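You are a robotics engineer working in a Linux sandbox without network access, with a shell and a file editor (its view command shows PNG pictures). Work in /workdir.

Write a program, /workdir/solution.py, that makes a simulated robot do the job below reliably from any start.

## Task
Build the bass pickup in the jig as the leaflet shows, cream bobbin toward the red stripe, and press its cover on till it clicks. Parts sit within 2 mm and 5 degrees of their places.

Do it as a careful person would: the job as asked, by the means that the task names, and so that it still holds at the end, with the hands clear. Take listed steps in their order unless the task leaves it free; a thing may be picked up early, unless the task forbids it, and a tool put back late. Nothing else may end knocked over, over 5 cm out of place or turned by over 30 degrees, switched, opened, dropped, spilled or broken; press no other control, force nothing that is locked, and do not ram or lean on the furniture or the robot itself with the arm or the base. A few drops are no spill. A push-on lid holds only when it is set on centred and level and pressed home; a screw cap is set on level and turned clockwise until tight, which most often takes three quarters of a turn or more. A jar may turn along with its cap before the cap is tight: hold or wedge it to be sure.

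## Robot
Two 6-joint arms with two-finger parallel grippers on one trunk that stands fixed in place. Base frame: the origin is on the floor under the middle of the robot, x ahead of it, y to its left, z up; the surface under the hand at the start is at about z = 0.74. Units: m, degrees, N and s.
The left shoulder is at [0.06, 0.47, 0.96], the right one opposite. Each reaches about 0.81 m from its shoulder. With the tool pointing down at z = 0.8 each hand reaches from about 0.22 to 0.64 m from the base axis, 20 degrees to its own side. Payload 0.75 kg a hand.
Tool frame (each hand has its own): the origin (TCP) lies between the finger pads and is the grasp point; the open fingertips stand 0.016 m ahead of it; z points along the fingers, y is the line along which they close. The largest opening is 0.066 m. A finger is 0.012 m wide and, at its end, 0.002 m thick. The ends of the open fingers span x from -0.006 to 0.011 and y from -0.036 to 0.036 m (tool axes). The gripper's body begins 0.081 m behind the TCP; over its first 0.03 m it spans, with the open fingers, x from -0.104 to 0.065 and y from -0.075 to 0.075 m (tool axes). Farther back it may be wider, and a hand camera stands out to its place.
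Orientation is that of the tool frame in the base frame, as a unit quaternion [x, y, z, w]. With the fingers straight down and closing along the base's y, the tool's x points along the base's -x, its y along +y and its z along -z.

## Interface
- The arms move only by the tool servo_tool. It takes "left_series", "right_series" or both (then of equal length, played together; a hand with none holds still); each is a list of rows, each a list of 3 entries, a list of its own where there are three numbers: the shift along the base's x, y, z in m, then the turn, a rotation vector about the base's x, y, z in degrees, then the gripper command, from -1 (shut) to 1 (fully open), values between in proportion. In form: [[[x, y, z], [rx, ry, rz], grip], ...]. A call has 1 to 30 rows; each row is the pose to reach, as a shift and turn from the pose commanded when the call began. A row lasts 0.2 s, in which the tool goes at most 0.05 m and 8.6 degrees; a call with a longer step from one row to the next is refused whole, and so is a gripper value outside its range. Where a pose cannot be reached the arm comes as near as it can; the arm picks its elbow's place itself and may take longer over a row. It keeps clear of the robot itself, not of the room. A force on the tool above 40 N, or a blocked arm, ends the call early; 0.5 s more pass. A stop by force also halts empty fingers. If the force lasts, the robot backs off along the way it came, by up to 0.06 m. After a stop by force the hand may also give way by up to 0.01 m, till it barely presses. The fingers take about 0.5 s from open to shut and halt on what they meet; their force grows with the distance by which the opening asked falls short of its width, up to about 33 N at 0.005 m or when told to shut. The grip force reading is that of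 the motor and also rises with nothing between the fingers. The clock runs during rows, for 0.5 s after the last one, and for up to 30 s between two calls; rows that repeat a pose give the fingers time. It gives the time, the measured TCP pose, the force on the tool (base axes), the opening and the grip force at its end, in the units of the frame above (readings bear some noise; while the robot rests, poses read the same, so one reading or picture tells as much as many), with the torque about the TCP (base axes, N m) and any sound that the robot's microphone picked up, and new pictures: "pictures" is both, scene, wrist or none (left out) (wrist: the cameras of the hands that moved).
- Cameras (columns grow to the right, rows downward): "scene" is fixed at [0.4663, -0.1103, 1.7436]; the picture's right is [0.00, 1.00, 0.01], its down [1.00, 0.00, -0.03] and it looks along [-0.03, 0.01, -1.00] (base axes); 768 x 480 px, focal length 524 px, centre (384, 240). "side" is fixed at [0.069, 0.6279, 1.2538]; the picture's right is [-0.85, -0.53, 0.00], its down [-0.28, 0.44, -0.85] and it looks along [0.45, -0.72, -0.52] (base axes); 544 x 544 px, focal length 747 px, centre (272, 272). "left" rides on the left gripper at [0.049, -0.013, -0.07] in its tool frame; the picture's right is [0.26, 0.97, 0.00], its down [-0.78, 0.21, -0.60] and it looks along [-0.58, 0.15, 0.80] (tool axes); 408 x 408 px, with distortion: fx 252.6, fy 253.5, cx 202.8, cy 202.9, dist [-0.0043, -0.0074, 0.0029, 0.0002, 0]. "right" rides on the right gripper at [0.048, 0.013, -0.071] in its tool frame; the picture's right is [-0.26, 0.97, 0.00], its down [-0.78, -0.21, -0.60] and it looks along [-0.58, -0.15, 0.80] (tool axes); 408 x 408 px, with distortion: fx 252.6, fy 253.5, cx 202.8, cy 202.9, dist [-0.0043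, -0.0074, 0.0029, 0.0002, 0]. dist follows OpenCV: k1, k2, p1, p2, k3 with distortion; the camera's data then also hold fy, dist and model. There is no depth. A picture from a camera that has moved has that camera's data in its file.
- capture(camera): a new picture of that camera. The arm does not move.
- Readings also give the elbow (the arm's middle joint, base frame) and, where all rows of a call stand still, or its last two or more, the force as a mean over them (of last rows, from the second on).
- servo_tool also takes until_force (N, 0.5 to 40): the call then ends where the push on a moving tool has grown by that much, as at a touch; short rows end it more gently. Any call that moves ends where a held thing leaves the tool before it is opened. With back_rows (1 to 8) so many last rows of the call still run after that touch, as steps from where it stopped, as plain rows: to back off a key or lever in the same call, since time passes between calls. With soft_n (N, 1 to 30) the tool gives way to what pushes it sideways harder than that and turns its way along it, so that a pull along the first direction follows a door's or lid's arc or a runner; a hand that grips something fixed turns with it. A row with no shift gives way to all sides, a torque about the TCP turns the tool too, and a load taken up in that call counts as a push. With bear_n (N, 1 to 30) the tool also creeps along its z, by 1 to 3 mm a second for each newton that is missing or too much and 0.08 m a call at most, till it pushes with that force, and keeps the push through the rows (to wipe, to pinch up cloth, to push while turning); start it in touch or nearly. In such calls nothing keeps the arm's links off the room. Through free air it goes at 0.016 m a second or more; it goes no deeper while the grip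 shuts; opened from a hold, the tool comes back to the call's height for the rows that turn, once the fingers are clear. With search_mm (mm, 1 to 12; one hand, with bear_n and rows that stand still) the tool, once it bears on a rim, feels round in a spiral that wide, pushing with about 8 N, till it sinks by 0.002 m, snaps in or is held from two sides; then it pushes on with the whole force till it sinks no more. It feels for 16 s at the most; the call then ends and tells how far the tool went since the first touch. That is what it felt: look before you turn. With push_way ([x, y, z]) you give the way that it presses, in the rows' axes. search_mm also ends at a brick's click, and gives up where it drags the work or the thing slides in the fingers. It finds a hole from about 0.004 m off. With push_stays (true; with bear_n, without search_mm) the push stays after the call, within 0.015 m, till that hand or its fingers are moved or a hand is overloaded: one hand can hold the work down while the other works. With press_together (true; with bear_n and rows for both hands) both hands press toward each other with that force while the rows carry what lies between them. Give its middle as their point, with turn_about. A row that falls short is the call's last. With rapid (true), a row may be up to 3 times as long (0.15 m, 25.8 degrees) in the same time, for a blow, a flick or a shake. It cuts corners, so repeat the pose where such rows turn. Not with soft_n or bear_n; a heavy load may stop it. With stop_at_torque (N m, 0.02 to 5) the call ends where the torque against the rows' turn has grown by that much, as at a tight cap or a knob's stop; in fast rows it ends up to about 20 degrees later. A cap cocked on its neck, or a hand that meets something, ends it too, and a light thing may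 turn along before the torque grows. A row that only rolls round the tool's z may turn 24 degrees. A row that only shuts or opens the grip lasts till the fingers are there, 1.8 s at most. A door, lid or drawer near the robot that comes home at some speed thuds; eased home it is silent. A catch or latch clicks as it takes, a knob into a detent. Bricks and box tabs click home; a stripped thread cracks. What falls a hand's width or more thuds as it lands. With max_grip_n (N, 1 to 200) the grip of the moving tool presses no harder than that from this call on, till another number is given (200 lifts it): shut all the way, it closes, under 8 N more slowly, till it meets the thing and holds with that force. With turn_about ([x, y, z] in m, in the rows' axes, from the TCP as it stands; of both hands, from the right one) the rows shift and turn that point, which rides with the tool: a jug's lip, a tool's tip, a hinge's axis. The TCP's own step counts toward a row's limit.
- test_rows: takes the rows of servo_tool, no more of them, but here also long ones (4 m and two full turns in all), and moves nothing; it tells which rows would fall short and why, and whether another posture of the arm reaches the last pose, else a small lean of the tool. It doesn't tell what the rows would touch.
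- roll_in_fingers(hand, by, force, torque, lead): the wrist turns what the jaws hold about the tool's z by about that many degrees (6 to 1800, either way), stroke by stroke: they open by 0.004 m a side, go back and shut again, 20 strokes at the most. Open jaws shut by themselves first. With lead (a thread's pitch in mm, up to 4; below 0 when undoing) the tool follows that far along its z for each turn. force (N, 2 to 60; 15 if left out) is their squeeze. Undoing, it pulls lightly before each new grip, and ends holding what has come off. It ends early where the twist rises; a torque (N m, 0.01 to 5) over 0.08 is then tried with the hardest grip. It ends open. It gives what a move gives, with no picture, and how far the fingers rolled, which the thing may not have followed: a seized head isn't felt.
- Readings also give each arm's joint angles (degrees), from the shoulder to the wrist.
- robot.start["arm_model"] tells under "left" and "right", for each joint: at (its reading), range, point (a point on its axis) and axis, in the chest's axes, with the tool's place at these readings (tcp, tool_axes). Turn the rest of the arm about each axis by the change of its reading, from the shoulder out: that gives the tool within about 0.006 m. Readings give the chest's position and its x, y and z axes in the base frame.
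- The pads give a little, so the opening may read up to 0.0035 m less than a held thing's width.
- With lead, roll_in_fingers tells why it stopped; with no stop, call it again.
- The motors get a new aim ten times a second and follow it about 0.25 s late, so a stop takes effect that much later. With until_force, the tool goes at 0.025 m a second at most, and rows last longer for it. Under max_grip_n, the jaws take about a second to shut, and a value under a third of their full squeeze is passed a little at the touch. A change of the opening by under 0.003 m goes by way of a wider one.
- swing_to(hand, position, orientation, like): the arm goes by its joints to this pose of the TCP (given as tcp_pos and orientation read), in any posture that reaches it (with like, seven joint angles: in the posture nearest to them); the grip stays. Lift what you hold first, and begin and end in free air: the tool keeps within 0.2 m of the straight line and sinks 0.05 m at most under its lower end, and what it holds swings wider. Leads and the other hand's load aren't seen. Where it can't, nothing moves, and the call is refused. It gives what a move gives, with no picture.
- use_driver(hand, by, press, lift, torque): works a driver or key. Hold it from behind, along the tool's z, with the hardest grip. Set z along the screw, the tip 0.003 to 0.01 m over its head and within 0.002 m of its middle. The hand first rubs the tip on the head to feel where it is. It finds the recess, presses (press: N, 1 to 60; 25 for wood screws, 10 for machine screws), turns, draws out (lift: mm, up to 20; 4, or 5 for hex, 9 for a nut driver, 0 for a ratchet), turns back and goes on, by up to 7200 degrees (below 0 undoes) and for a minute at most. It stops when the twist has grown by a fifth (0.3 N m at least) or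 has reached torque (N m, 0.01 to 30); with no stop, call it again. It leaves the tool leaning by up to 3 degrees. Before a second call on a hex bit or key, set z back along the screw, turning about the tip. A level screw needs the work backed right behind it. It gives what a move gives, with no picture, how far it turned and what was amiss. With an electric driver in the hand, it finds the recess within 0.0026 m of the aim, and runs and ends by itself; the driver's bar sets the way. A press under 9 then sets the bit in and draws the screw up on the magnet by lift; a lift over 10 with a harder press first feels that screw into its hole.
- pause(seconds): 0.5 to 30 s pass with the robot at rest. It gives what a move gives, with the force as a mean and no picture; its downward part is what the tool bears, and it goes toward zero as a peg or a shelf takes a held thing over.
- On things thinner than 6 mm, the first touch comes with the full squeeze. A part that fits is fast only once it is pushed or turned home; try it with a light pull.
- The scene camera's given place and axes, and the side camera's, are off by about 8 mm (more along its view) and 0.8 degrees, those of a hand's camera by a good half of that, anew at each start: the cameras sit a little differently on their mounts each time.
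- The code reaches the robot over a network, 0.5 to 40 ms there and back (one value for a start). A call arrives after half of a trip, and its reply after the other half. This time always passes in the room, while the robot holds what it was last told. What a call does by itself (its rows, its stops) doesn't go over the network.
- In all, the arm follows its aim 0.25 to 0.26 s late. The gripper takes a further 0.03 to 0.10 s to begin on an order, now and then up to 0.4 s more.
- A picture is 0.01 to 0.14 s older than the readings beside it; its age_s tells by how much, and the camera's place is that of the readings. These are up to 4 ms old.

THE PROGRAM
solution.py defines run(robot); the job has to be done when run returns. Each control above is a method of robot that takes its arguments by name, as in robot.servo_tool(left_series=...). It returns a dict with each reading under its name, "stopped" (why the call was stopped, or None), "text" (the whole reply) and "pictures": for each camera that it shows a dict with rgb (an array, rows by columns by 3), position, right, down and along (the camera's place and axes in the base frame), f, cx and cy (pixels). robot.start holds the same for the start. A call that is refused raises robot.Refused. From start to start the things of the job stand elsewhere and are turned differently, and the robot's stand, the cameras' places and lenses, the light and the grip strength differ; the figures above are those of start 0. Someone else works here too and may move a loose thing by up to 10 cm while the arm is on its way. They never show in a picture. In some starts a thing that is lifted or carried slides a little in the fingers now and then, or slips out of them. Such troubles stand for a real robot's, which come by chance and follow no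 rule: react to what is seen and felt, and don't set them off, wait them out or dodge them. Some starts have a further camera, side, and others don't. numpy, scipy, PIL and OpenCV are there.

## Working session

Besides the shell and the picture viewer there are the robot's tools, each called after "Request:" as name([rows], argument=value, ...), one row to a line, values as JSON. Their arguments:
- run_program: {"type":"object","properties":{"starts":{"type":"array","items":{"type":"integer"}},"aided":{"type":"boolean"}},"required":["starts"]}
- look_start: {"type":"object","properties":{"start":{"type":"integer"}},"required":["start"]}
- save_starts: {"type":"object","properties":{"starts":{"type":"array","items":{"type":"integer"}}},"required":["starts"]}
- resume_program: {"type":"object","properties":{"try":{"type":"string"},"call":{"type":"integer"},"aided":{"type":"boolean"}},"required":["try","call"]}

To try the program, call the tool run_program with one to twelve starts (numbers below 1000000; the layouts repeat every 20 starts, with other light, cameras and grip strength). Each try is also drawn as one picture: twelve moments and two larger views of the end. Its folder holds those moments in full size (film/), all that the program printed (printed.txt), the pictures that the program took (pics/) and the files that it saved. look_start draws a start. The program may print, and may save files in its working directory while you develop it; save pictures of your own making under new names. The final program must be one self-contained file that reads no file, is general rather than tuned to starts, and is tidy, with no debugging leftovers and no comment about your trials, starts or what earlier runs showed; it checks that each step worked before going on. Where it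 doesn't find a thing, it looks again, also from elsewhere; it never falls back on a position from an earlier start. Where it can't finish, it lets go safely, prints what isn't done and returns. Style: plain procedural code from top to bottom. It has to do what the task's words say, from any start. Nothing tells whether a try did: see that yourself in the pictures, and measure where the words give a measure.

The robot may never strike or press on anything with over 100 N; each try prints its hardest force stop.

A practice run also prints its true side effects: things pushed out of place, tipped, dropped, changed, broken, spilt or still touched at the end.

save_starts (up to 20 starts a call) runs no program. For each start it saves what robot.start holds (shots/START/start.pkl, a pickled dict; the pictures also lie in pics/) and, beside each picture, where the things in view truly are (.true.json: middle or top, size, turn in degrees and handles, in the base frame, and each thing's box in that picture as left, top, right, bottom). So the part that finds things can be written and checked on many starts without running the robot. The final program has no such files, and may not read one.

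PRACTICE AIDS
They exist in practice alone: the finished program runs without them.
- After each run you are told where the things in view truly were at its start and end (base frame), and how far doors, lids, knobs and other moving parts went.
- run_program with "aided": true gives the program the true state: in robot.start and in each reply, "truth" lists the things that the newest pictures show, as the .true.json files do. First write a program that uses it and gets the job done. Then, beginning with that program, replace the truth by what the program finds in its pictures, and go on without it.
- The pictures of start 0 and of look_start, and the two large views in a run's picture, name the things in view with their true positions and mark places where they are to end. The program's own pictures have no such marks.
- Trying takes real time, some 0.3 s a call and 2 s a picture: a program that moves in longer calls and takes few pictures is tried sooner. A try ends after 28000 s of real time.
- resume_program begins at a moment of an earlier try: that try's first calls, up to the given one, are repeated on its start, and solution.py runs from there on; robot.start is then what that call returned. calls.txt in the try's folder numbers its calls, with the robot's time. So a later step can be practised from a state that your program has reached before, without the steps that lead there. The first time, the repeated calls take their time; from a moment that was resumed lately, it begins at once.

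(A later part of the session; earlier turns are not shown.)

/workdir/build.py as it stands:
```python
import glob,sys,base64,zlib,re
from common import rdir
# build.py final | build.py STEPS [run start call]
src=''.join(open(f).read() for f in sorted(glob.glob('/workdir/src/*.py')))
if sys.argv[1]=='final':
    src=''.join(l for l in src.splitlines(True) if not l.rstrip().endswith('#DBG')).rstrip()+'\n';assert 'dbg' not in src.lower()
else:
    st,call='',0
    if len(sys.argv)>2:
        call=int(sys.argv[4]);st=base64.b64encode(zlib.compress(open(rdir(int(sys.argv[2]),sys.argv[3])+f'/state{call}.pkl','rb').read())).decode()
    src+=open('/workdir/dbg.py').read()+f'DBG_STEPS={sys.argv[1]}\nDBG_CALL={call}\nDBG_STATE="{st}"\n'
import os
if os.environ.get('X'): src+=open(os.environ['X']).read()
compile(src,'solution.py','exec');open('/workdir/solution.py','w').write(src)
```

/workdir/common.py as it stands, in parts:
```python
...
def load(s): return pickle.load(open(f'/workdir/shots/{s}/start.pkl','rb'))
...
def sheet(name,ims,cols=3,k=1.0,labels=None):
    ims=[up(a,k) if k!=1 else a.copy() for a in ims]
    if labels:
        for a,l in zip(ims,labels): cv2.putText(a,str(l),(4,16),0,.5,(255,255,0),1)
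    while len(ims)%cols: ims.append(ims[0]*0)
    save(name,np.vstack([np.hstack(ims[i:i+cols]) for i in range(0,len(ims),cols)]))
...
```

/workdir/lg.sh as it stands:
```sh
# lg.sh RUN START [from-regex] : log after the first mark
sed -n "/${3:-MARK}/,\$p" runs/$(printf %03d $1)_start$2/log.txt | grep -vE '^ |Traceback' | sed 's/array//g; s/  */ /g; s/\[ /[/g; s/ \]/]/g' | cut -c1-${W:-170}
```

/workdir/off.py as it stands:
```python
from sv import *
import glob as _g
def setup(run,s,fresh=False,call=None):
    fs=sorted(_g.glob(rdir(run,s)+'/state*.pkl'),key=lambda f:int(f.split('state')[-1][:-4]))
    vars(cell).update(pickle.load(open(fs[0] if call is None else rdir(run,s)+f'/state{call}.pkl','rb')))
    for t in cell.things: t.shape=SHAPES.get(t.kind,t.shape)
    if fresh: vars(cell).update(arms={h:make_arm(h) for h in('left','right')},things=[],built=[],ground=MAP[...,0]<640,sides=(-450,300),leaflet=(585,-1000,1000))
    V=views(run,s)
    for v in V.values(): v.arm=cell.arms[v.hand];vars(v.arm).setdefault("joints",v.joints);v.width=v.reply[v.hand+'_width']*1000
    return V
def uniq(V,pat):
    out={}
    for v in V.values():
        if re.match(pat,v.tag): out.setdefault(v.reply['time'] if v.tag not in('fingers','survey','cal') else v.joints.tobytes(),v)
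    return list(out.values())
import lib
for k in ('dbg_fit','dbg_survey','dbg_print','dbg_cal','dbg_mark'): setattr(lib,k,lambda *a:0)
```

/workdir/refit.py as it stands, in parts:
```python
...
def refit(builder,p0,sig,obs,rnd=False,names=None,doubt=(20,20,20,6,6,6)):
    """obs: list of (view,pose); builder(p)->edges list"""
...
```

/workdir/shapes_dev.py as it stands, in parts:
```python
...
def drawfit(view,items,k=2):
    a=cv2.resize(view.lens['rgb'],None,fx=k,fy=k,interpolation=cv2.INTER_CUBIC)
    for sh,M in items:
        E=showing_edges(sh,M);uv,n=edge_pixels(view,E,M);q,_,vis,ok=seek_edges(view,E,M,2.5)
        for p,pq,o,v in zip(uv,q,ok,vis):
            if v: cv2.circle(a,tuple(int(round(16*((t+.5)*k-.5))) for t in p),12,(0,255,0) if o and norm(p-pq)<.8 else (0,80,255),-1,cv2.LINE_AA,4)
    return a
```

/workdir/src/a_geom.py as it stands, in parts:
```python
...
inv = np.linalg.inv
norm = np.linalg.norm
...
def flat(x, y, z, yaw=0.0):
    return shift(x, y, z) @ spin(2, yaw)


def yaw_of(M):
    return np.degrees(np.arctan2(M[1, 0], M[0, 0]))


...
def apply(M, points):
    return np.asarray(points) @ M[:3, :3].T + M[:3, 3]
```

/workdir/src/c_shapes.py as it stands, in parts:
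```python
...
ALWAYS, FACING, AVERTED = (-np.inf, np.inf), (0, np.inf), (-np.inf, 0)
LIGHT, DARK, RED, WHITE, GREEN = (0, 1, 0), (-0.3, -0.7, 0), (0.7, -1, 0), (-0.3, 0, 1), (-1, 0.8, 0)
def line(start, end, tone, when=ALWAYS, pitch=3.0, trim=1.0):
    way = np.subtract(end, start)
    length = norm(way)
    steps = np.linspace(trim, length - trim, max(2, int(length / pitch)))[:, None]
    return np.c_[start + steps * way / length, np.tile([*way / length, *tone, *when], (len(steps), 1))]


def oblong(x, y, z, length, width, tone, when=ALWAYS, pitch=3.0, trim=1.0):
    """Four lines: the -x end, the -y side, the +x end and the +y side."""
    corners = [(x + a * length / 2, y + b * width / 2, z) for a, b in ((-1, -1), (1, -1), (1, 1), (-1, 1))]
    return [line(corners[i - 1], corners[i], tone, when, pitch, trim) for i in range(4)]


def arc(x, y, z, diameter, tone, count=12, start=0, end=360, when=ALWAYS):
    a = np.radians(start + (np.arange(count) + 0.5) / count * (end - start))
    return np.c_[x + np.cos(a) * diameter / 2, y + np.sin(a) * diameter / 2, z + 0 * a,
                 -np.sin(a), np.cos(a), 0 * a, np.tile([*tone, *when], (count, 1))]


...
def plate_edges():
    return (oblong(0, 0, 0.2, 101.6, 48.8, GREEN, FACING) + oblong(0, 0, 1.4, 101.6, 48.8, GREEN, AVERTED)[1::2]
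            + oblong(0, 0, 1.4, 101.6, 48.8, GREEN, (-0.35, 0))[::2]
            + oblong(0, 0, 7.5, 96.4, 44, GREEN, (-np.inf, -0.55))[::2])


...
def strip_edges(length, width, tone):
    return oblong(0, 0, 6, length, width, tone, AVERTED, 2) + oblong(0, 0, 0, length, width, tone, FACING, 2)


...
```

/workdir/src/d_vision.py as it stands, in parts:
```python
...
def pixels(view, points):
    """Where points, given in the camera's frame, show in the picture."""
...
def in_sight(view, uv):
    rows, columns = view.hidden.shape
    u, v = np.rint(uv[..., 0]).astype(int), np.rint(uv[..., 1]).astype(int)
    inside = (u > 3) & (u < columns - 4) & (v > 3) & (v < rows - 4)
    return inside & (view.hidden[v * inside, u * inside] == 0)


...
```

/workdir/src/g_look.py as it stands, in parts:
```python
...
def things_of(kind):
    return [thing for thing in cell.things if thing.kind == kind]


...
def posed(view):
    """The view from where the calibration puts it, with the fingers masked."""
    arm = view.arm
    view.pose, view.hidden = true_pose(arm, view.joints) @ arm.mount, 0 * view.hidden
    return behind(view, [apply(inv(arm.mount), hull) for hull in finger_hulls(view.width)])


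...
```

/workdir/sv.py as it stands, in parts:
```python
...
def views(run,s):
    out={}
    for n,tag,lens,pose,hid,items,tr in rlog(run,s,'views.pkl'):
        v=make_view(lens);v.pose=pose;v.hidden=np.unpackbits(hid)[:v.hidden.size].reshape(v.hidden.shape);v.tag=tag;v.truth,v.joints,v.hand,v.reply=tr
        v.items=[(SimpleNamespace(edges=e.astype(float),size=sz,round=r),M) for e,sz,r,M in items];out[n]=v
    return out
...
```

Request:
resume_program(try="016_start3", call=87, aided=true)

```text
start 3: the program ran to its end; ended at 300 s after 129 calls; force stops 0; side effects: none; picture: runs/017_start3/film.png
truly, at the start (base frame, m): pickup base plate middle [0.395, -0.305, 0.762], turned -81.0 degrees; ferrite bar middle [0.456, -0.295, 0.757], turned -81.0 degrees; spacer strip middle [0.491, -0.29, 0.757], turned -81.0 degrees; spacer strip middle [0.522, -0.285, 0.757], turned -81.0 degrees; cream bobbin middle [0.471, 0.057, 0.746], turned -16.0 degrees; gold pole piece middle [0.568, 0.022, 0.752], turned -80.0 degrees; gold pole piece middle [0.29, -0.12, 0.752], turned -165.0 degrees; gold pole piece middle [0.446, 0.183, 0.752], turned 165.0 degrees; gold pole piece middle [0.305, -0.04, 0.752], turned -30.0 degrees; gold pole piece middle [0.439, 0.105, 0.752], turned -60.0 degrees; black bobbin middle [0.549, 0.211, 0.746], turned 44.0 degrees; silver pole piece middle [0.564, 0.116, 0.752], turned -106.0 degrees; silver pole piece middle [0.296, 0.152, 0.752], turned -92.0 degrees; silver pole piece middle [0.45, 0.21, 0.752], turned 36.0 degrees; silver pole piece middle [0.282, 0.049, 0.752], turned -101.0 degrees; silver pole piece middle [0.369, -0.041, 0.752], turned 35.0 degrees
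truly, at the end (base frame, m): pickup base plate middle [0.395, -0.305, 0.762], turned -81.0 degrees; ferrite bar middle [0.456, -0.295, 0.757], turned -81.0 degrees; spacer strip middle [0.491, -0.29, 0.757], turned -81.0 degrees; spacer strip middle [0.522, -0.285, 0.757], turned -81.0 degrees; cream bobbin middle [0.471, 0.057, 0.746], turned -16.0 degrees; gold pole piece middle [0.568, 0.022, 0.752], turned -80.0 degrees; gold pole piece middle [0.29, -0.12, 0.752], turned -165.0 degrees; gold pole piece middle [0.446, 0.183, 0.752], turned 165.0 degrees; gold pole piece middle [0.305, -0.04, 0.752], turned -30.0 degrees; gold pole piece middle [0.439, 0.105, 0.752], turned -60.0 degrees; black bobbin middle [0.549, 0.211, 0.746], turned 44.0 degrees; silver pole piece middle [0.564, 0.116, 0.752], turned -106.0 degrees; silver pole piece middle [0.296, 0.152, 0.752], turned -92.0 degrees; silver pole piece middle [0.45, 0.21, 0.752], turned 36.0 degrees; silver pole piece middle [0.282, 0.049, 0.752], turned -101.0 degrees; silver pole piece middle [0.369, -0.041, 0.752], turned 35.0 degrees
ile "solution.py", line 1241, in _run
    if h: glide(arm,[shift(z=h)@t.pose@g],10)
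          ~~~~~^^^^^^^^^^^^^^^^^^^^^^^^^^^^^^
  File "solution.py", line 616, in glide
    play(arm, poses)
    ~~~~^^^^^^^^^^^^
  File "solution.py", line 582, in play
    raise Trouble(f"the {arm.hand} arm stopped: {cell.reply['stopped'] or 'out of reach'}")
<run_path>.Trouble: the left arm stopped: out of reach
```

```bash
cd /workdir && W=260 ./lg.sh 17 3 col; X=x_collect.py python build.py 0 16 1 87
```

```text
[91 t173] #1 col base plate 89/95 [([-0.15, 0.29, 1.26, -0.07, -0.11, 0.14])]
[94 t175] #2 col base plate 88/90 [([-0.18, 0. , 1.33, -0.08, -0.09, -0.05])]
[97 t177] #3 col base plate 87/88 [([0.01, -0.22, 1.28, -0.04, -0.16, 0.1])]
[100 t180] #4 col base plate 82/82 [([0.48, 0.24, 0.98, -0.07, -0.01, 0.08])]
[103 t182] #5 col base plate 65/66 [([-0.92, 0.03, 0.99, -0.07, -0.06, 0.01])]
[106 t184] #6 col base plate 66/66 [([0.86, 0.11, 0.94, -0.07, -0.03, 0.01])]
[109 t187] #7 col ferrite bar 80/100 [([-0.24, 0.04, -0.28, -0.08, 0.01, 0.5])]
[112 t190] #8 col ferrite bar 82/100 [([-0.18, -0.02, -0.37, -0.1 , -0. , -0.11])]
[115 t191] #9 col ferrite bar 85/100 [([0.23, 0.15, -0.58, -0.12, -0.03, -0.07])]
[118 t194] #10 col ferrite bar 91/100 [([0.26, 0.3 , -0.43, -0.07, -0.02, 0.11])]
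[121 t197] #11 col ferrite bar 96/100 [([0.06, -0.25, -0.59, -0.1 , -0.02, -0.1])]
[124 t199] #12 col ferrite bar 93/100 [([0. , 0.24, -0.48, -0.14, -0.02, 0.04])]
[127 t202] #13 col spacer 48/92 [([1.82, 0.58, -0.18, -0.02, 0.04, -0.25])]
[130 t204] #14 col spacer 48/92 [([-0.19, 0.14, -0.2 , -0. , 0.04, 0.15])]
[133 t206] #15 col spacer 48/92 [([0.02, 0.17, -0.24, -0. , 0.06, -0.09])]
[136 t209] #16 col spacer 47/92 [([0.55, -0.35, -0.07, -0.01, -0. , -0.04])]
[139 t211] #17 col spacer 46/92 [([0.12, 0.32, -0.1 , -0.01, -0. , 0.15])]
[142 t213] #18 col spacer 48/92 [([-0.36, -0.08, -0.24, -0. , -0.01, 0.03])]
[147 t224] #19 col black bobbin 101/164 [([0.3 , -0.25, -0.22, -0.01, -0.12, -0.07])]
[150 t226] #20 col black bobbin 100/160 [([-0.19, 0.21, -0.08, -0.02, -0.13, -0.11])]
[153 t228] #21 col black bobbin 98/155 [([0.17, 0.04, -0.55, 0.01, -0.09, 0.14])]
[156 t231] #22 col black bobbin 102/164 [([-0.75, 0.03, -0.46, -0.01, 0.05, -0.14])]
[159 t233] #23 col black bobbin 96/164 [([-0.07, 0.02, -0.54, -0.01, 0.05, 0.06])]
[162 t235] #24 col black bobbin 86/164 [([0.24, 0.05, -0.91, 0.01, 0.1 , -0.07])]
[165 t240] #25 col cream bobbin 147/166 [([0.3 , 0.32, -0.98, -0.05, 0.09, -0.04])]
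[168 t242] #26 col cream bobbin 125/155 [([0.15, 0.07, -1.26, -0.08, 0. , -0.07])]
[171 t244] #27 col cream bobbin 120/154 [([0.16, -0.07, -1.29, -0.08, -0.06, 0.08])]
[174 t247] #28 col cream bobbin 152/166 [([0.08, 0.35, -1.05, -0.05, 0.04, -0.03])]
[177 t250] #29 col cream bobbin 127/166 [([0.02, -0.38, -1.15, -0.06, 0.13, -0.11])]
[180 t251] #30 col cream bobbin 123/166 [([-0.02, 0.02, -1.11, -0.05, 0.18, 0.01])]
[185 t264] #31 col cover 176/176 [([-0.18, -0.03, -0. , 0.03, 0.01, 0.02])]
[188 t266] #32 col cover 176/176 [([0. , -0.14, -0.11, 0.02, 0. , -0.02])]
[191 t268] #33 col cover 178/178 [([0.07, 0.02, 0.19, 0.09, -0.03, -0.04])]
[195 t277] #34 col cover 184/184 [([0.03, 0.05, -0.14, -0.06, 0. , 0.15])]
[198 t279] #35 col cover 184/184 [([-0.26, 0.11, -0.08, -0.12, -0.01, -0.1])]
[201 t281] #36 col cover 184/184 [([0.06, 0.07, -0.14, -0.1 , -0.04, 0.02])]
[206 t291] #37 col silver pole 23/42 [([0.71, -0.59, -0.01, 0.01, -0.03, 0.02])]
[209 t293] #38 col silver pole 12/42 [([3.41, -4.21, -0.02, 0.01, 0.02, 2.91])]
[212 t295] #39 col silver pole 16/42 [([-3.22, 4.87, -0.05, -0.01, -0.01, 2.99])]
[215 t299] #40 col silver pole 9/20 [([-1.81, -0.82, -0.01, 0. , -0. , 3.])]
<run_path>.Trouble: the left arm stopped: out of reach

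[216 t300] MARK end
```

Request:
resume_program(try="016_start1", call=87)

```text
start 1: the program ran to its end; ended at 317 s after 149 calls; force stops 0; side effects: none; picture: runs/018_start1/film.png
truly, at the start (base frame, m): pickup base plate middle [0.343, -0.271, 0.762], turned -75.0 degrees; ferrite bar middle [0.403, -0.256, 0.757], turned -75.0 degrees; spacer strip middle [0.437, -0.247, 0.757], turned -75.0 degrees; spacer strip middle [0.467, -0.239, 0.757], turned -75.0 degrees; cream bobbin middle [0.433, 0.313, 0.746], turned 32.0 degrees; gold pole piece middle [0.288, 0.022, 0.752], turned 17.0 degrees; gold pole piece middle [0.552, 0.017, 0.752], turned -53.0 degrees; gold pole piece middle [0.289, -0.041, 0.752], turned 151.0 degrees; gold pole piece middle [0.347, -0.058, 0.752], turned 89.0 degrees; gold pole piece middle [0.396, -0.085, 0.752], turned -179.0 degrees; black bobbin middle [0.486, 0.148, 0.746], turned -68.0 degrees; silver pole piece middle [0.377, -0.001, 0.752], turned -157.0 degrees; silver pole piece middle [0.538, 0.202, 0.752], turned 103.0 degrees; silver pole piece middle [0.464, 0.225, 0.752], turned 180.0 degrees; silver pole piece middle [0.401, 0.028, 0.752], turned -89.0 degrees; silver pole piece middle [0.375, -0.035, 0.752], turned -56.0 degrees
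truly, at the end (base frame, m): pickup base plate middle [0.343, -0.271, 0.762], turned -75.0 degrees; ferrite bar middle [0.403, -0.256, 0.757], turned -75.0 degrees; spacer strip middle [0.437, -0.247, 0.757], turned -75.0 degrees; spacer strip middle [0.467, -0.239, 0.757], turned -75.0 degrees; cream bobbin middle [0.433, 0.313, 0.746], turned 32.0 degrees; gold pole piece middle [0.288, 0.022, 0.752], turned 17.0 degrees; gold pole piece middle [0.552, 0.017, 0.752], turned -53.0 degrees; gold pole piece middle [0.289, -0.041, 0.752], turned 151.0 degrees; gold pole piece middle [0.347, -0.058, 0.752], turned 89.0 degrees; gold pole piece middle [0.396, -0.085, 0.752], turned -179.0 degrees; black bobbin middle [0.486, 0.148, 0.746], turned -68.0 degrees; silver pole piece middle [0.377, -0.001, 0.752], turned -157.0 degrees; silver pole piece middle [0.538, 0.202, 0.752], turned 103.0 degrees; silver pole piece middle [0.464, 0.225, 0.752], turned 180.0 degrees; silver pole piece middle [0.401, 0.028, 0.752], turned -89.0 degrees; silver pole piece middle [0.375, -0.035, 0.752], turned -56.0 degrees
le "solution.py", line 1241, in _run
    if h: glide(arm,[shift(z=h)@t.pose@g],10)
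          ~~~~~^^^^^^^^^^^^^^^^^^^^^^^^^^^^^^
  File "solution.py", line 616, in glide
    play(arm, poses)
    ~~~~^^^^^^^^^^^^
  File "solution.py", line 582, in play
    raise Trouble(f"the {arm.hand} arm stopped: {cell.reply['stopped'] or 'out of reach'}")
<run_path>.Trouble: the right arm stopped: out of reach
```

```bash
cd /workdir && W=260 ./lg.sh 18 1 col
```

```text
[91 t166] #1 col base plate 91/93 [([0.95, -0.49, 1.28, -0.07, -0.09, -0.14])]
[94 t169] #2 col base plate 86/88 [([0. , 0.17, 1.02, -0.07, -0.02, -0.07])]
[97 t170] #3 col base plate 80/86 [([-0.01, -0.2 , 1.06, -0.06, -0.12, 0.09])]
[101 t178] #4 col base plate 66/66 [([0. , -0.27, 1.3 , 0.13, -0.06, -0.02])]
[104 t181] #5 col base plate 65/66 [([0. , -0.07, 1.07, 0.11, -0.06, 0.05])]
[107 t182] #6 col base plate 65/66 [([0. , 0. , 1.01, 0.1 , -0.03, 0.02])]
[110 t186] #7 col ferrite bar 75/100 [([0.61, -0.1 , -0.35, 0.03, -0.05, 0.25])]
[113 t188] #8 col ferrite bar 72/100 [([-0.47, -0.11, -0.73, 0.04, -0.13, -0.1])]
[116 t190] #9 col ferrite bar 60/100 [([0.18, 0.22, -0.71, 0. , -0.15, 0.04])]
[119 t193] #10 col ferrite bar 75/100 [([-0.46, -0.09, -0.51, 0.01, 0.01, 0.03])]
[122 t195] #11 col ferrite bar 65/100 [([-0.03, -0.11, -0.62, 0.03, 0.01, 0.06])]
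[125 t197] #12 col ferrite bar 70/100 [([0.19, 0.09, -0.94, 0.04, 0. , -0.16])]
[128 t200] #13 col spacer 46/92 [([-0.22, -0.63, -0.02, 0. , -0. , 0.11])]
[131 t202] #14 col spacer 46/92 [([-0.22, 0.01, -0.01, 0. , -0. , -0.02])]
[134 t204] #15 col spacer 46/92 [([0.24, -0.11, -0.01, 0. , -0. , 0.11])]
[137 t207] #16 col spacer 46/92 [([-0.7 , 0.22, -0.05, 0.01, 0. , 0.01])]
[140 t210] #17 col spacer 46/92 [([-0.25, -0.34, -0.01, 0. , 0. , -0.05])]
[143 t211] #18 col spacer 46/92 [([-0.22, 0.11, -0. , -0. , 0. , 0.03])]
[147 t219] #19 col black bobbin 138/164 [([0.02, -0.77, -0.02, -0.06, -0.25, 0.16])]
[150 t221] #20 col black bobbin 125/164 [([-0.06, -0.15, -0.27, -0.04, -0.11, -0.08])]
[153 t223] #21 col black bobbin 112/164 [([0.26, 0.09, -0.23, -0.05, -0.25, 0.06])]
[157 t231] #22 col black bobbin 120/164 [([-0.76, -0.46, -0.08, 0.01, 0.03, 0.04])]
[160 t233] #23 col black bobbin 93/164 [([0.09, -0.09, -0.27, -0. , 0.1 , 0.07])]
[163 t235] #24 col black bobbin 75/164 [([0.26, 0.36, -0.28, 0. , 0.06, -0.08])]
[166 t240] #25 col cream bobbin 160/166 [([-0.71, 0.34, -1.17, -0.04, 0.03, -0.11])]
[169 t243] #26 col cream bobbin 132/166 [([0.03, 0.09, -1.36, -0.06, -0.06, 0.11])]
[172 t244] #27 col cream bobbin 123/166 [([-0.2 , -0.01, -1.3 , -0.08, -0.04, -0.09])]
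[175 t248] #28 col cream bobbin 158/166 [([0.05, -0.2 , -1.02, -0.04, -0.04, 0.1])]
[178 t250] #29 col cream bobbin 140/166 [([0.1 , 0.07, -1.14, -0.07, -0.09, -0.])]
[181 t252] #30 col cream bobbin 125/166 [([-0.05, 0.02, -1.17, -0.08, -0.14, -0.09])]
[186 t262] #31 col cover 180/180 [([-0.08, 0.43, 0.06, -0.03, 0.21, 0.06])]
[189 t264] #32 col cover 167/173 [([-0.04, -0.17, -0.04, -0.06, 0.35, 0.01])]
[192 t266] #33 col cover 169/175 [([0.24, -0.16, 0.04, -0.08, 0.41, -0.08])]
[195 t270] #34 col cover 184/184 [([-0.46, 0.38, 0.04, 0.01, -0.02, 0.06])]
[198 t272] #35 col cover 184/184 [([0.11, -0.16, 0.04, -0. , -0.09, 0.03])]
[201 t274] #36 col cover 184/184 [([-0.11, -0.07, -0.01, -0.03, -0.04, -0.12])]
[204 t279] #37 col silver pole 16/42 [([-0.13, 0.1 , -0.05, -0.02, -0. , -2.98])]
[207 t281] #38 col silver pole 18/42 [([-0.42, 0.05, 0.03, -0.02, 0.03, -2.91])]
[210 t283] #39 col silver pole 15/42 [([0.35, -0.07, -0.08, -0.02, 0.01, 3.04])]
[214 t289] #40 col silver pole 9/24 [([1.07, 0.47, -0.01, 0.01, -0. , -3.])]
[217 t291] #41 col silver pole 8/26 [([-0.1 , -0.13, -0.01, 0. , -0. , -3.])]
[220 t293] #42 col silver pole 7/24 [([0.08, 0.61, -0.01, 0. , 0. , -3.])]
[224 t301] #43 col gold pole 22/42 [([-0.81, -1. , 0.02, -0.03, 0.04, 3.17])]
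[227 t303] #44 col gold pole 24/42 [([0.25, -0.17, 0.07, -0.07, 0.02, -2.96])]
[230 t305] #45 col gold pole 25/42 [([0.07, 0.15, 0.07, -0.03, 0.08, -2.85])]
[235 t316] #46 col gold pole 19/40 [([0.01, 0.8 , 0.03, -0.03, -0.01, -3.36])]
<run_path>.Trouble: the right arm stopped: out of reach

[236 t317] MARK end
```

```bash
cd /workdir && rm -f v/a.png; cat > t35.py <<'E'
from refit import *
V=views(17,3);W=views(18,1)
def crop(v,k=4,w=100,h=250,pt=(0,0,0)):
    sh,M=v.items[0];c=pixels(v,apply(M,np.array(pt,float)));im=np.pad(drawfit(v,v.items,k,.7),((600,600),(600,600),(0,0)))
    x,y=int(c[0]*k)+600,int(c[1]*k)+600
    return im[y-h*k//2:y+h*k//2,x-w*k//2:x+w*k//2]
if __name__=='__main__':
  sheet('a',[crop(v,3,130,270,(0,0,8)) for v in (V[15],V[21],W[24],V[30])],4)
E
python t35.py
```

```text
(no output)
```

View /workdir/v/a.png

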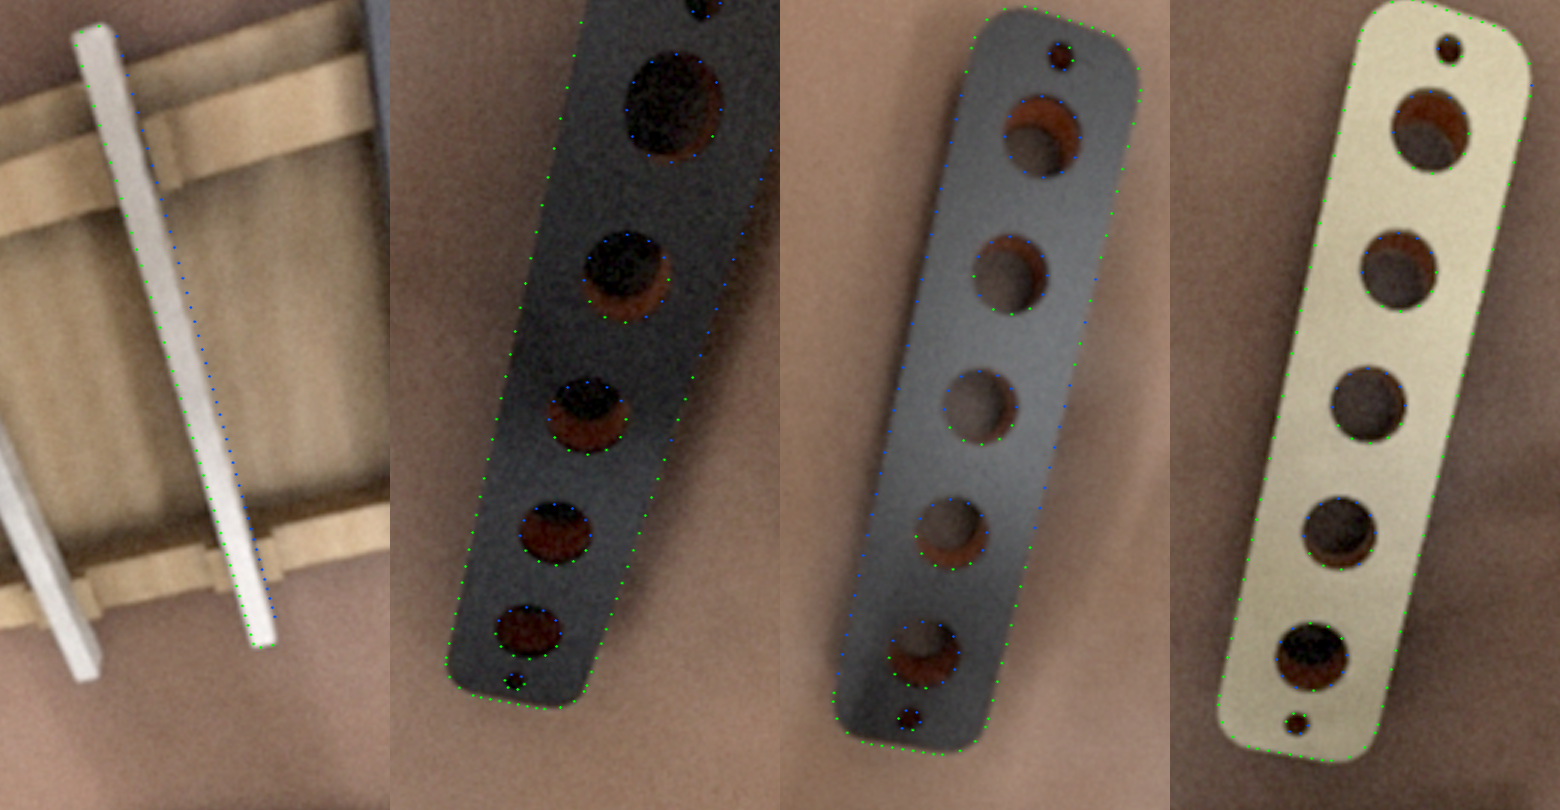

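```bash
cd /workdir && cat > t36.py <<'E'
from refit import *
def obs(kind,z,runs=((17,3),(18,1)),sel=lambda d:True):
    out=[]
    for r,s in runs:
        for v in views(r,s).values():
            if v.tag=='col '+kind:
                P=v.pose@v.items[0][1];M=inv(v.pose)@flat(P[0,3],P[1,3],z,yaw_of(P))
                if sel(norm(M[:3,3])): out.append((v,M))
    return out
D=(1,1,.2,.15,.15,1)
def strip(tone):
    def b(p):
        E=np.vstack(strip_edges(88,10,tone));E[:,:3]*=(p[0]/88,p[1]/10,p[2]/6);return [E]
    return b
def bob(tone,ht):
    def b(p):
        L,W,z,r,d,d2,px,pi=p
        e=[line((-40*s,-s*10,0),(40*s,-s*10,0),tone) for s in(1,-1)]
        for k in e:k[:,1]*=W/20;k[:,2]=z
        f=[line((48*s,-s*4,0),(48*s,s*4,0),tone) for s in(1,-1)]
        for k in f:k[:,0]*=L/96;k[:,2]=z
        e+=f+[arc(pi*i,0,z,d,ht) for i in range(-2,3)]+[arc(x,0,z,d2,ht,6) for x in(-px,px)]
        for i,(a,c) in enumerate(((1,1),(-1,1),(-1,-1),(1,-1))): e.append(arc(a*(L/2-r),c*(W/2-r),z,2*r,tone,4,90*i,90*i+90))
        return e
    return b
def plate(p):
    E=np.vstack(plate_edges());top=E[:,2]>5;mid=abs(E[:,2]-1.4)<.1
    E[~top,:2]*=(p[0]/101.6,p[1]/48.8);E[~top,2]=0;E[mid,2]=p[2];E[top,0]*=p[3]/96.4;return [E]
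if __name__=='__main__':
  for nm,kw in (('s3',dict(runs=((17,3),))),('s1',dict(runs=((18,1),))),('near',dict(sel=lambda d:d<125)),('far',dict(sel=lambda d:d>125))):
    print(nm)
    refit(plate,[101.6,48.8,1.6,96.4],[2,2,2,2],obs('base plate',754,**kw),names='L W t Lc',doubt=D)
    refit(strip((-.3,-.8,.9)),[88,11.6,6],[2,2,.01],obs('ferrite bar',754,**kw),names='L W h',doubt=D)
    refit(strip(WHITE),[88,3.6,6],[2,2,.01],obs('spacer',754,**kw),names='L W h',doubt=D)
    for k,t,h in (('cream bobbin',(0,.7,.3),DARK),('black bobbin',(-1,-.1,.9),(.5,-.5,-1))):
        refit(bob(t,h),[95.6,21.3,12.5,6.4,9.7,3.2,43.5,17],[2,2,.01,1,1,1,1,.3],obs(k,740,**kw),names='L W z r d d2 px pitch',doubt=D)
E
python t36.py
```

```text
s3
6 views, med 0.121 L=102.12±0.83 W=49.18±0.24 t=1.85±0.59 Lc=98.06±0.83
6 views, med 0.17 L=87.67±0.08 W=11.71±0.02 h=6.00±0.01
6 views, med 0.104 L=87.26±0.08 W=3.05±0.02 h=6.00±0.01
6 views, med 0.061 L=94.88±0.09 W=21.29±0.02 z=12.50±0.01 r=5.87±0.11 d=9.95±0.02 d2=3.49±0.03 px=43.15±0.04 pitch=16.86±0.01
6 views, med 0.243 L=94.94±0.10 W=21.38±0.03 z=12.50±0.01 r=6.16±0.12 d=10.01±0.02 d2=3.63±0.04 px=43.05±0.04 pitch=16.83±0.02
s1
6 views, med 0.121 L=102.30±0.90 W=49.61±0.24 t=0.93±0.54 Lc=97.89±0.91
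6 views, med 0.153 L=87.33±0.09 W=11.63±0.02 h=6.00±0.01
0 views, med nan L=88.00±2.00 W=3.60±2.00 h=6.00±0.01
6 views, med 0.08 L=94.87±0.09 W=21.32±0.02 z=12.50±0.01 r=5.52±0.10 d=9.87±0.02 d2=3.40±0.04 px=43.13±0.04 pitch=16.84±0.01
6 views, med 0.195 L=95.08±0.09 W=21.55±0.03 z=12.50±0.01 r=6.33±0.10 d=10.02±0.02 d2=3.59±0.04 px=43.10±0.04 pitch=16.87±0.02
near
8 views, med 0.107 L=102.03±0.84 W=49.08±0.37 t=2.06±0.82 Lc=98.04±0.83
8 views, med 0.155 L=87.48±0.08 W=11.66±0.02 h=6.00±0.01
0 views, med nan L=88.00±2.00 W=3.60±2.00 h=6.00±0.01
8 views, med 0.075 L=94.80±0.08 W=21.28±0.02 z=12.50±0.01 r=5.56±0.09 d=9.92±0.01 d2=3.49±0.03 px=43.09±0.04 pitch=16.84±0.01
8 views, med 0.241 L=94.86±0.09 W=21.42±0.02 z=12.50±0.01 r=6.19±0.10 d=10.01±0.02 d2=3.63±0.03 px=43.04±0.04 pitch=16.83±0.01
far
4 views, med 0.153 L=101.85±0.97 W=49.01±0.51 t=2.49±1.43 Lc=97.33±0.94
4 views, med 0.171 L=87.63±0.09 W=11.74±0.03 h=6.00±0.01
4 views, med 0.108 L=87.21±0.09 W=2.99±0.02 h=6.00±0.01
4 views, med 0.066 L=95.04±0.10 W=21.33±0.03 z=12.50±0.01 r=6.17±0.15 d=9.88±0.02 d2=3.35±0.05 px=43.22±0.05 pitch=16.88±0.02
4 views, med 0.192 L=95.20±0.11 W=21.59±0.04 z=12.50±0.01 r=6.53±0.14 d=10.04±0.03 d2=3.60±0.05 px=43.12±0.05 pitch=16.88±0.02
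numpy/_core/fromnumeric.py:3860: RuntimeWarning: Mean of empty slice.
  return _methods._mean(a, axis=axis, dtype=dtype,
numpy/_core/_methods.py:144: RuntimeWarning: invalid value encountered in scalar divide
  ret = ret.dtype.type(ret / rcount)
```

```bash
cd /workdir && python - <<'E'
from common import *
import glob,collections
C=collections.defaultdict(collections.Counter)
for f in glob.glob('shots/*/pics/*.true.json'):
    for t in json.load(open(f))['things']:
        if t.get('tilt',0)==0: C[t['name']][(tuple(t['size']),tuple(t.get('foot_top_z',())),t['centre'][2])]+=1
for k,v in C.items(): print(k,dict(v))
E
ls pics start0/pics
```

```text
pickup base plate {((0.102, 0.049, 0.016), (0.754, 0.769), 0.762): 48, ((0.102, 0.049, 0.016), (0.74, 0.755), 0.748): 88}
ferrite bar {((0.088, 0.012, 0.006), (0.754, 0.76), 0.757): 160}
spacer strip {((0.088, 0.004, 0.006), (0.754, 0.76), 0.757): 320}
cream bobbin {((0.096, 0.021, 0.013), (0.74, 0.753), 0.746): 160}
gold pole piece {((0.01, 0.009, 0.024), (0.74, 0.763), 0.752): 800}
black bobbin {((0.096, 0.021, 0.013), (0.74, 0.753), 0.746): 160}
silver pole piece {((0.01, 0.009, 0.024), (0.74, 0.763), 0.752): 792}
pics:

start0/pics:
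000_left.json
000_left.png
000_right.json
000_right.png
000_scene.json
000_scene.png
000_side.json
000_side.png
```

```bash
cd /workdir && rm -f v/a.png; cat > t37.py <<'E'
from t35 import *
sheet('a',[crop(v,4,76,76,(0,0,14)) for v in [V[i] for i in range(37,41)]+[W[i] for i in range(37,47)]],5)
E
python t37.py
```

```text
(no output)
```

View /workdir/v/a.png

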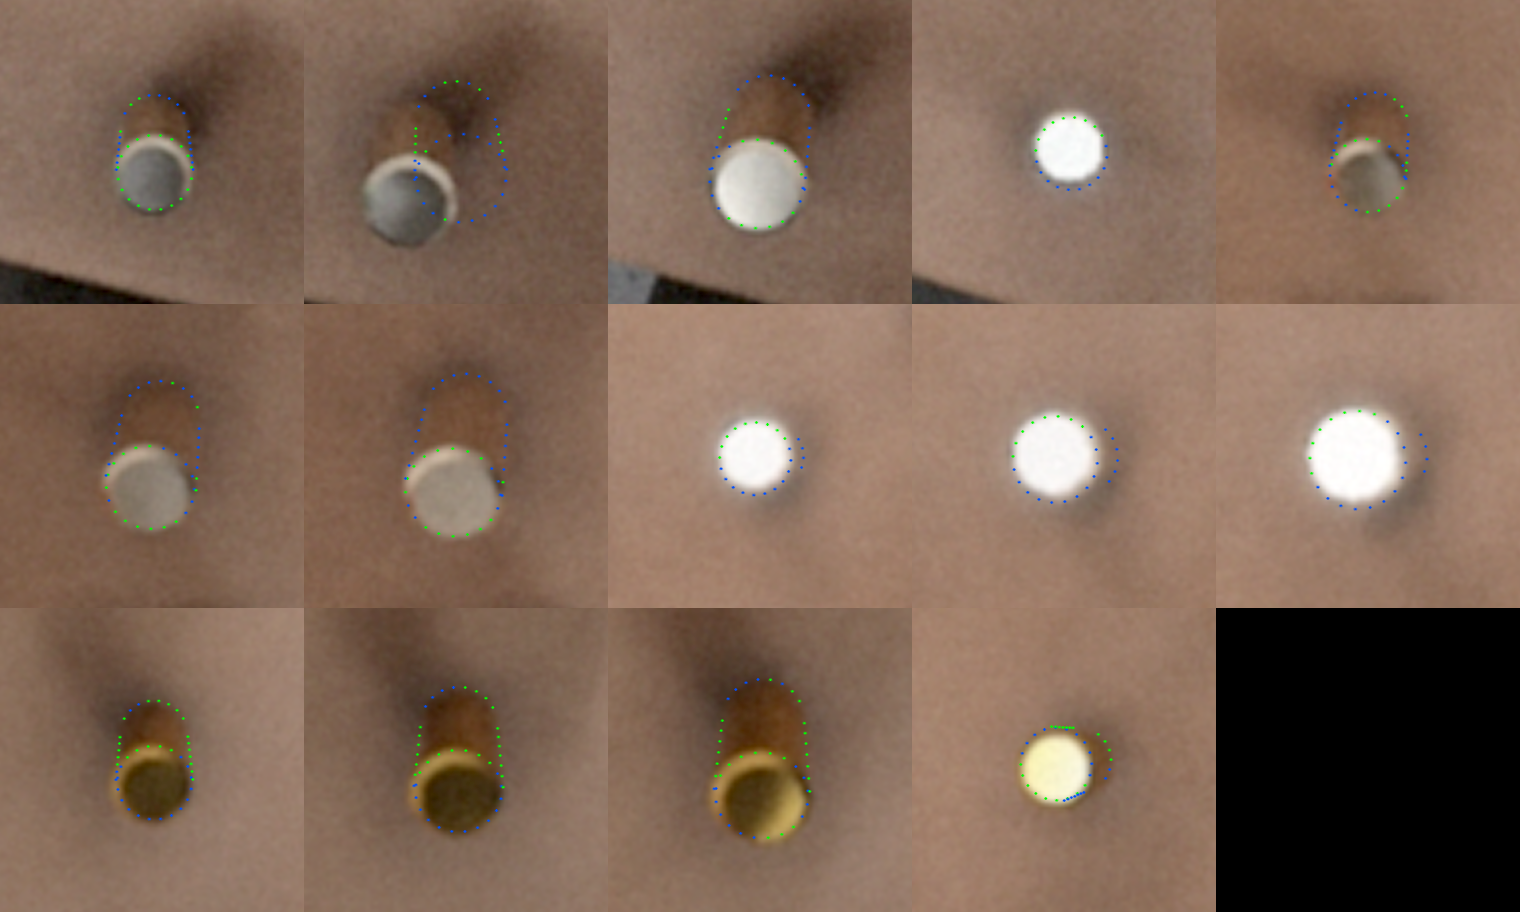

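```bash
cd /workdir && cat > t38.py <<'E'
from refit import *
def jigb(p):
    T,L,W,ry,rl,rw,rz,ex,ew,el,sx,sy,sl,sw,fh=p
    def box(x,y,z,l,w,tone,when,l0,w0,pitch=3.,trim=1.):
        E=oblong(0,0,0,l0,w0,tone,when,pitch,trim)
        for e in E: e[:,:3]=e[:,:3]*(l/l0,w/w0,0)+(x,y,z)
        return E
    e=box(0,0,T,L,W,LIGHT,ALWAYS,169,89,5,4);e[3]=e[3][abs(np.linspace(-80,80,len(e[3])))>54]
    e+=box(0,ry,T+rz,rl,rw,RED,ALWAYS,100,9,trim=2)[:3]
    for s in(-1,1):
        for z,wh in((T+fh,AVERTED),(T,FACING)):
            e+=box(ex*s,0,z,ew,el,WHITE,wh,5.2,39.7,trim=1.8)
            for y in(-sy,sy): e+=box(sx*s,y,z,sl,sw,WHITE,wh,19.8,5.2,trim=1.8)
    return e
O=[]
for s in (1,3,17):
    V=setup(16,s);jig=things_of('jig')[0]
    for v in uniq(V,'jig|cal'):
        if v.tag=='cal': v=posed(v)
        M=inv(v.pose)@jig.pose
        if norm(M[:3,3])<330 and in_sight(v,pixels(v,apply(M,jig.shape.edges[:,:3]))).mean()>.3: O.append((v,M,s))
print([round(norm(M[:3,3])) for v,M,s in O])
for s in (1,3,17,None):
  refit(jigb,[17,169,89,40.2,100.3,9,.8,55.25,5.2,39.7,40,28.75,19.8,5.2,5],[2]*15,[(v,M) for v,M,q in O if s in(q,None)],names='T L W ry rl rw rz ex ew el sx sy sl sw fh',doubt=(1,1,.3,.15,.15,1))
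E
python t38.py
```

```text
[328, 192, 193, 289, 192, 187, 146, 322, 191, 255, 190, 209, 192, 202, 192, 206, 124, 121, 161, 150, 130, 123, 158, 320, 311, 312, 192, 220, 189, 218]
7 views, med 0.134 T=16.44±0.40 L=168.42±0.37 W=88.65±0.20 ry=40.12±0.90 rl=99.99±0.23 rw=9.04±1.79 rz=1.11±0.09 ex=55.26±0.12 ew=5.00±0.05 el=39.69±0.12 sx=39.91±0.09 sy=28.85±0.07 sl=19.79±0.08 sw=4.97±0.07 fh=4.86±0.07
16 views, med 0.115 T=16.80±0.26 L=168.52±0.27 W=88.79±0.15 ry=40.13±0.90 rl=100.04±0.17 rw=9.04±1.79 rz=1.07±0.06 ex=55.16±0.09 ew=5.53±0.05 el=39.85±0.09 sx=40.02±0.07 sy=28.75±0.05 sl=19.82±0.05 sw=5.36±0.04 fh=4.66±0.06
7 views, med 0.16 T=16.60±0.43 L=168.72±0.33 W=88.97±0.18 ry=40.15±0.90 rl=100.50±0.22 rw=9.03±1.79 rz=0.88±0.10 ex=55.34±0.11 ew=4.90±0.06 el=39.42±0.16 sx=40.07±0.09 sy=28.71±0.06 sl=19.45±0.10 sw=4.97±0.05 fh=5.28±0.11
30 views, med 0.133 T=16.64±0.18 L=168.57±0.17 W=88.81±0.09 ry=40.13±0.89 rl=100.05±0.11 rw=9.03±1.79 rz=1.09±0.04 ex=55.30±0.06 ew=5.16±0.03 el=39.78±0.06 sx=39.99±0.04 sy=28.77±0.03 sl=19.81±0.04 sw=5.25±0.03 fh=4.78±0.04
```

```bash
cd /workdir && rm -f v/a.png; sed -e 's/sl,sw,fh=p/sl,sw,fh,fb=p/; s/(T,FACING)/(T+fb,FACING)/; s/5.2,5\],\[2\]\*15/5.2,5,0],[2]*16/; s/sw fh/sw fh fb/' t38.py > t38b.py; cat >> t38b.py <<'E'
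V=views(16,3);print([t for t in V[97].truth if 'plate' in t['name']])
V=views(16,1);ns=[n for n in V if V[n].tag=='jig'];print(ns)
sheet('a',[drawfit(V[n],[],2,.8) for n in ns[1:3]],2)
E
python t38b.py
```

```text
[328, 192, 193, 289, 192, 187, 146, 322, 191, 255, 190, 209, 192, 202, 192, 206, 124, 121, 161, 150, 130, 123, 158, 320, 311, 312, 192, 220, 189, 218]
7 views, med 0.135 T=16.41±0.40 L=168.43±0.37 W=88.67±0.20 ry=40.12±0.90 rl=99.98±0.23 rw=9.04±1.79 rz=1.14±0.09 ex=55.22±0.12 ew=5.10±0.06 el=39.70±0.12 sx=39.90±0.09 sy=28.85±0.07 sl=19.81±0.08 sw=4.99±0.07 fh=4.88±0.07 fb=0.74±0.14
16 views, med 0.114 T=16.77±0.26 L=168.56±0.27 W=88.81±0.15 ry=40.11±0.90 rl=100.03±0.17 rw=9.04±1.79 rz=1.14±0.06 ex=55.10±0.09 ew=5.70±0.06 el=39.88±0.09 sx=40.03±0.07 sy=28.69±0.05 sl=19.85±0.05 sw=5.51±0.05 fh=4.63±0.06 fb=0.72±0.13
7 views, med 0.16 T=16.61±0.43 L=168.71±0.33 W=88.97±0.18 ry=40.15±0.90 rl=100.50±0.22 rw=9.03±1.79 rz=0.89±0.11 ex=55.33±0.11 ew=4.90±0.07 el=39.43±0.16 sx=40.07±0.09 sy=28.70±0.06 sl=19.45±0.10 sw=4.97±0.06 fh=5.28±0.11 fb=-0.01±0.15
30 views, med 0.137 T=16.62±0.18 L=168.59±0.17 W=88.82±0.09 ry=40.12±0.89 rl=100.04±0.11 rw=9.04±1.79 rz=1.14±0.04 ex=55.28±0.06 ew=5.24±0.04 el=39.79±0.06 sx=39.99±0.04 sy=28.74±0.03 sl=19.83±0.04 sw=5.32±0.03 fh=4.77±0.04 fb=0.39±0.08
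[{'name': 'pickup base plate', 'centre': [0.478, -0.089, 0.766], 'size': [0.102, 0.049, 0.016], 'yaw': -90.0, 'tilt': 0, 'foot_top_z': [0.758, 0.773]}]
[93, 95, 97, 98]
```

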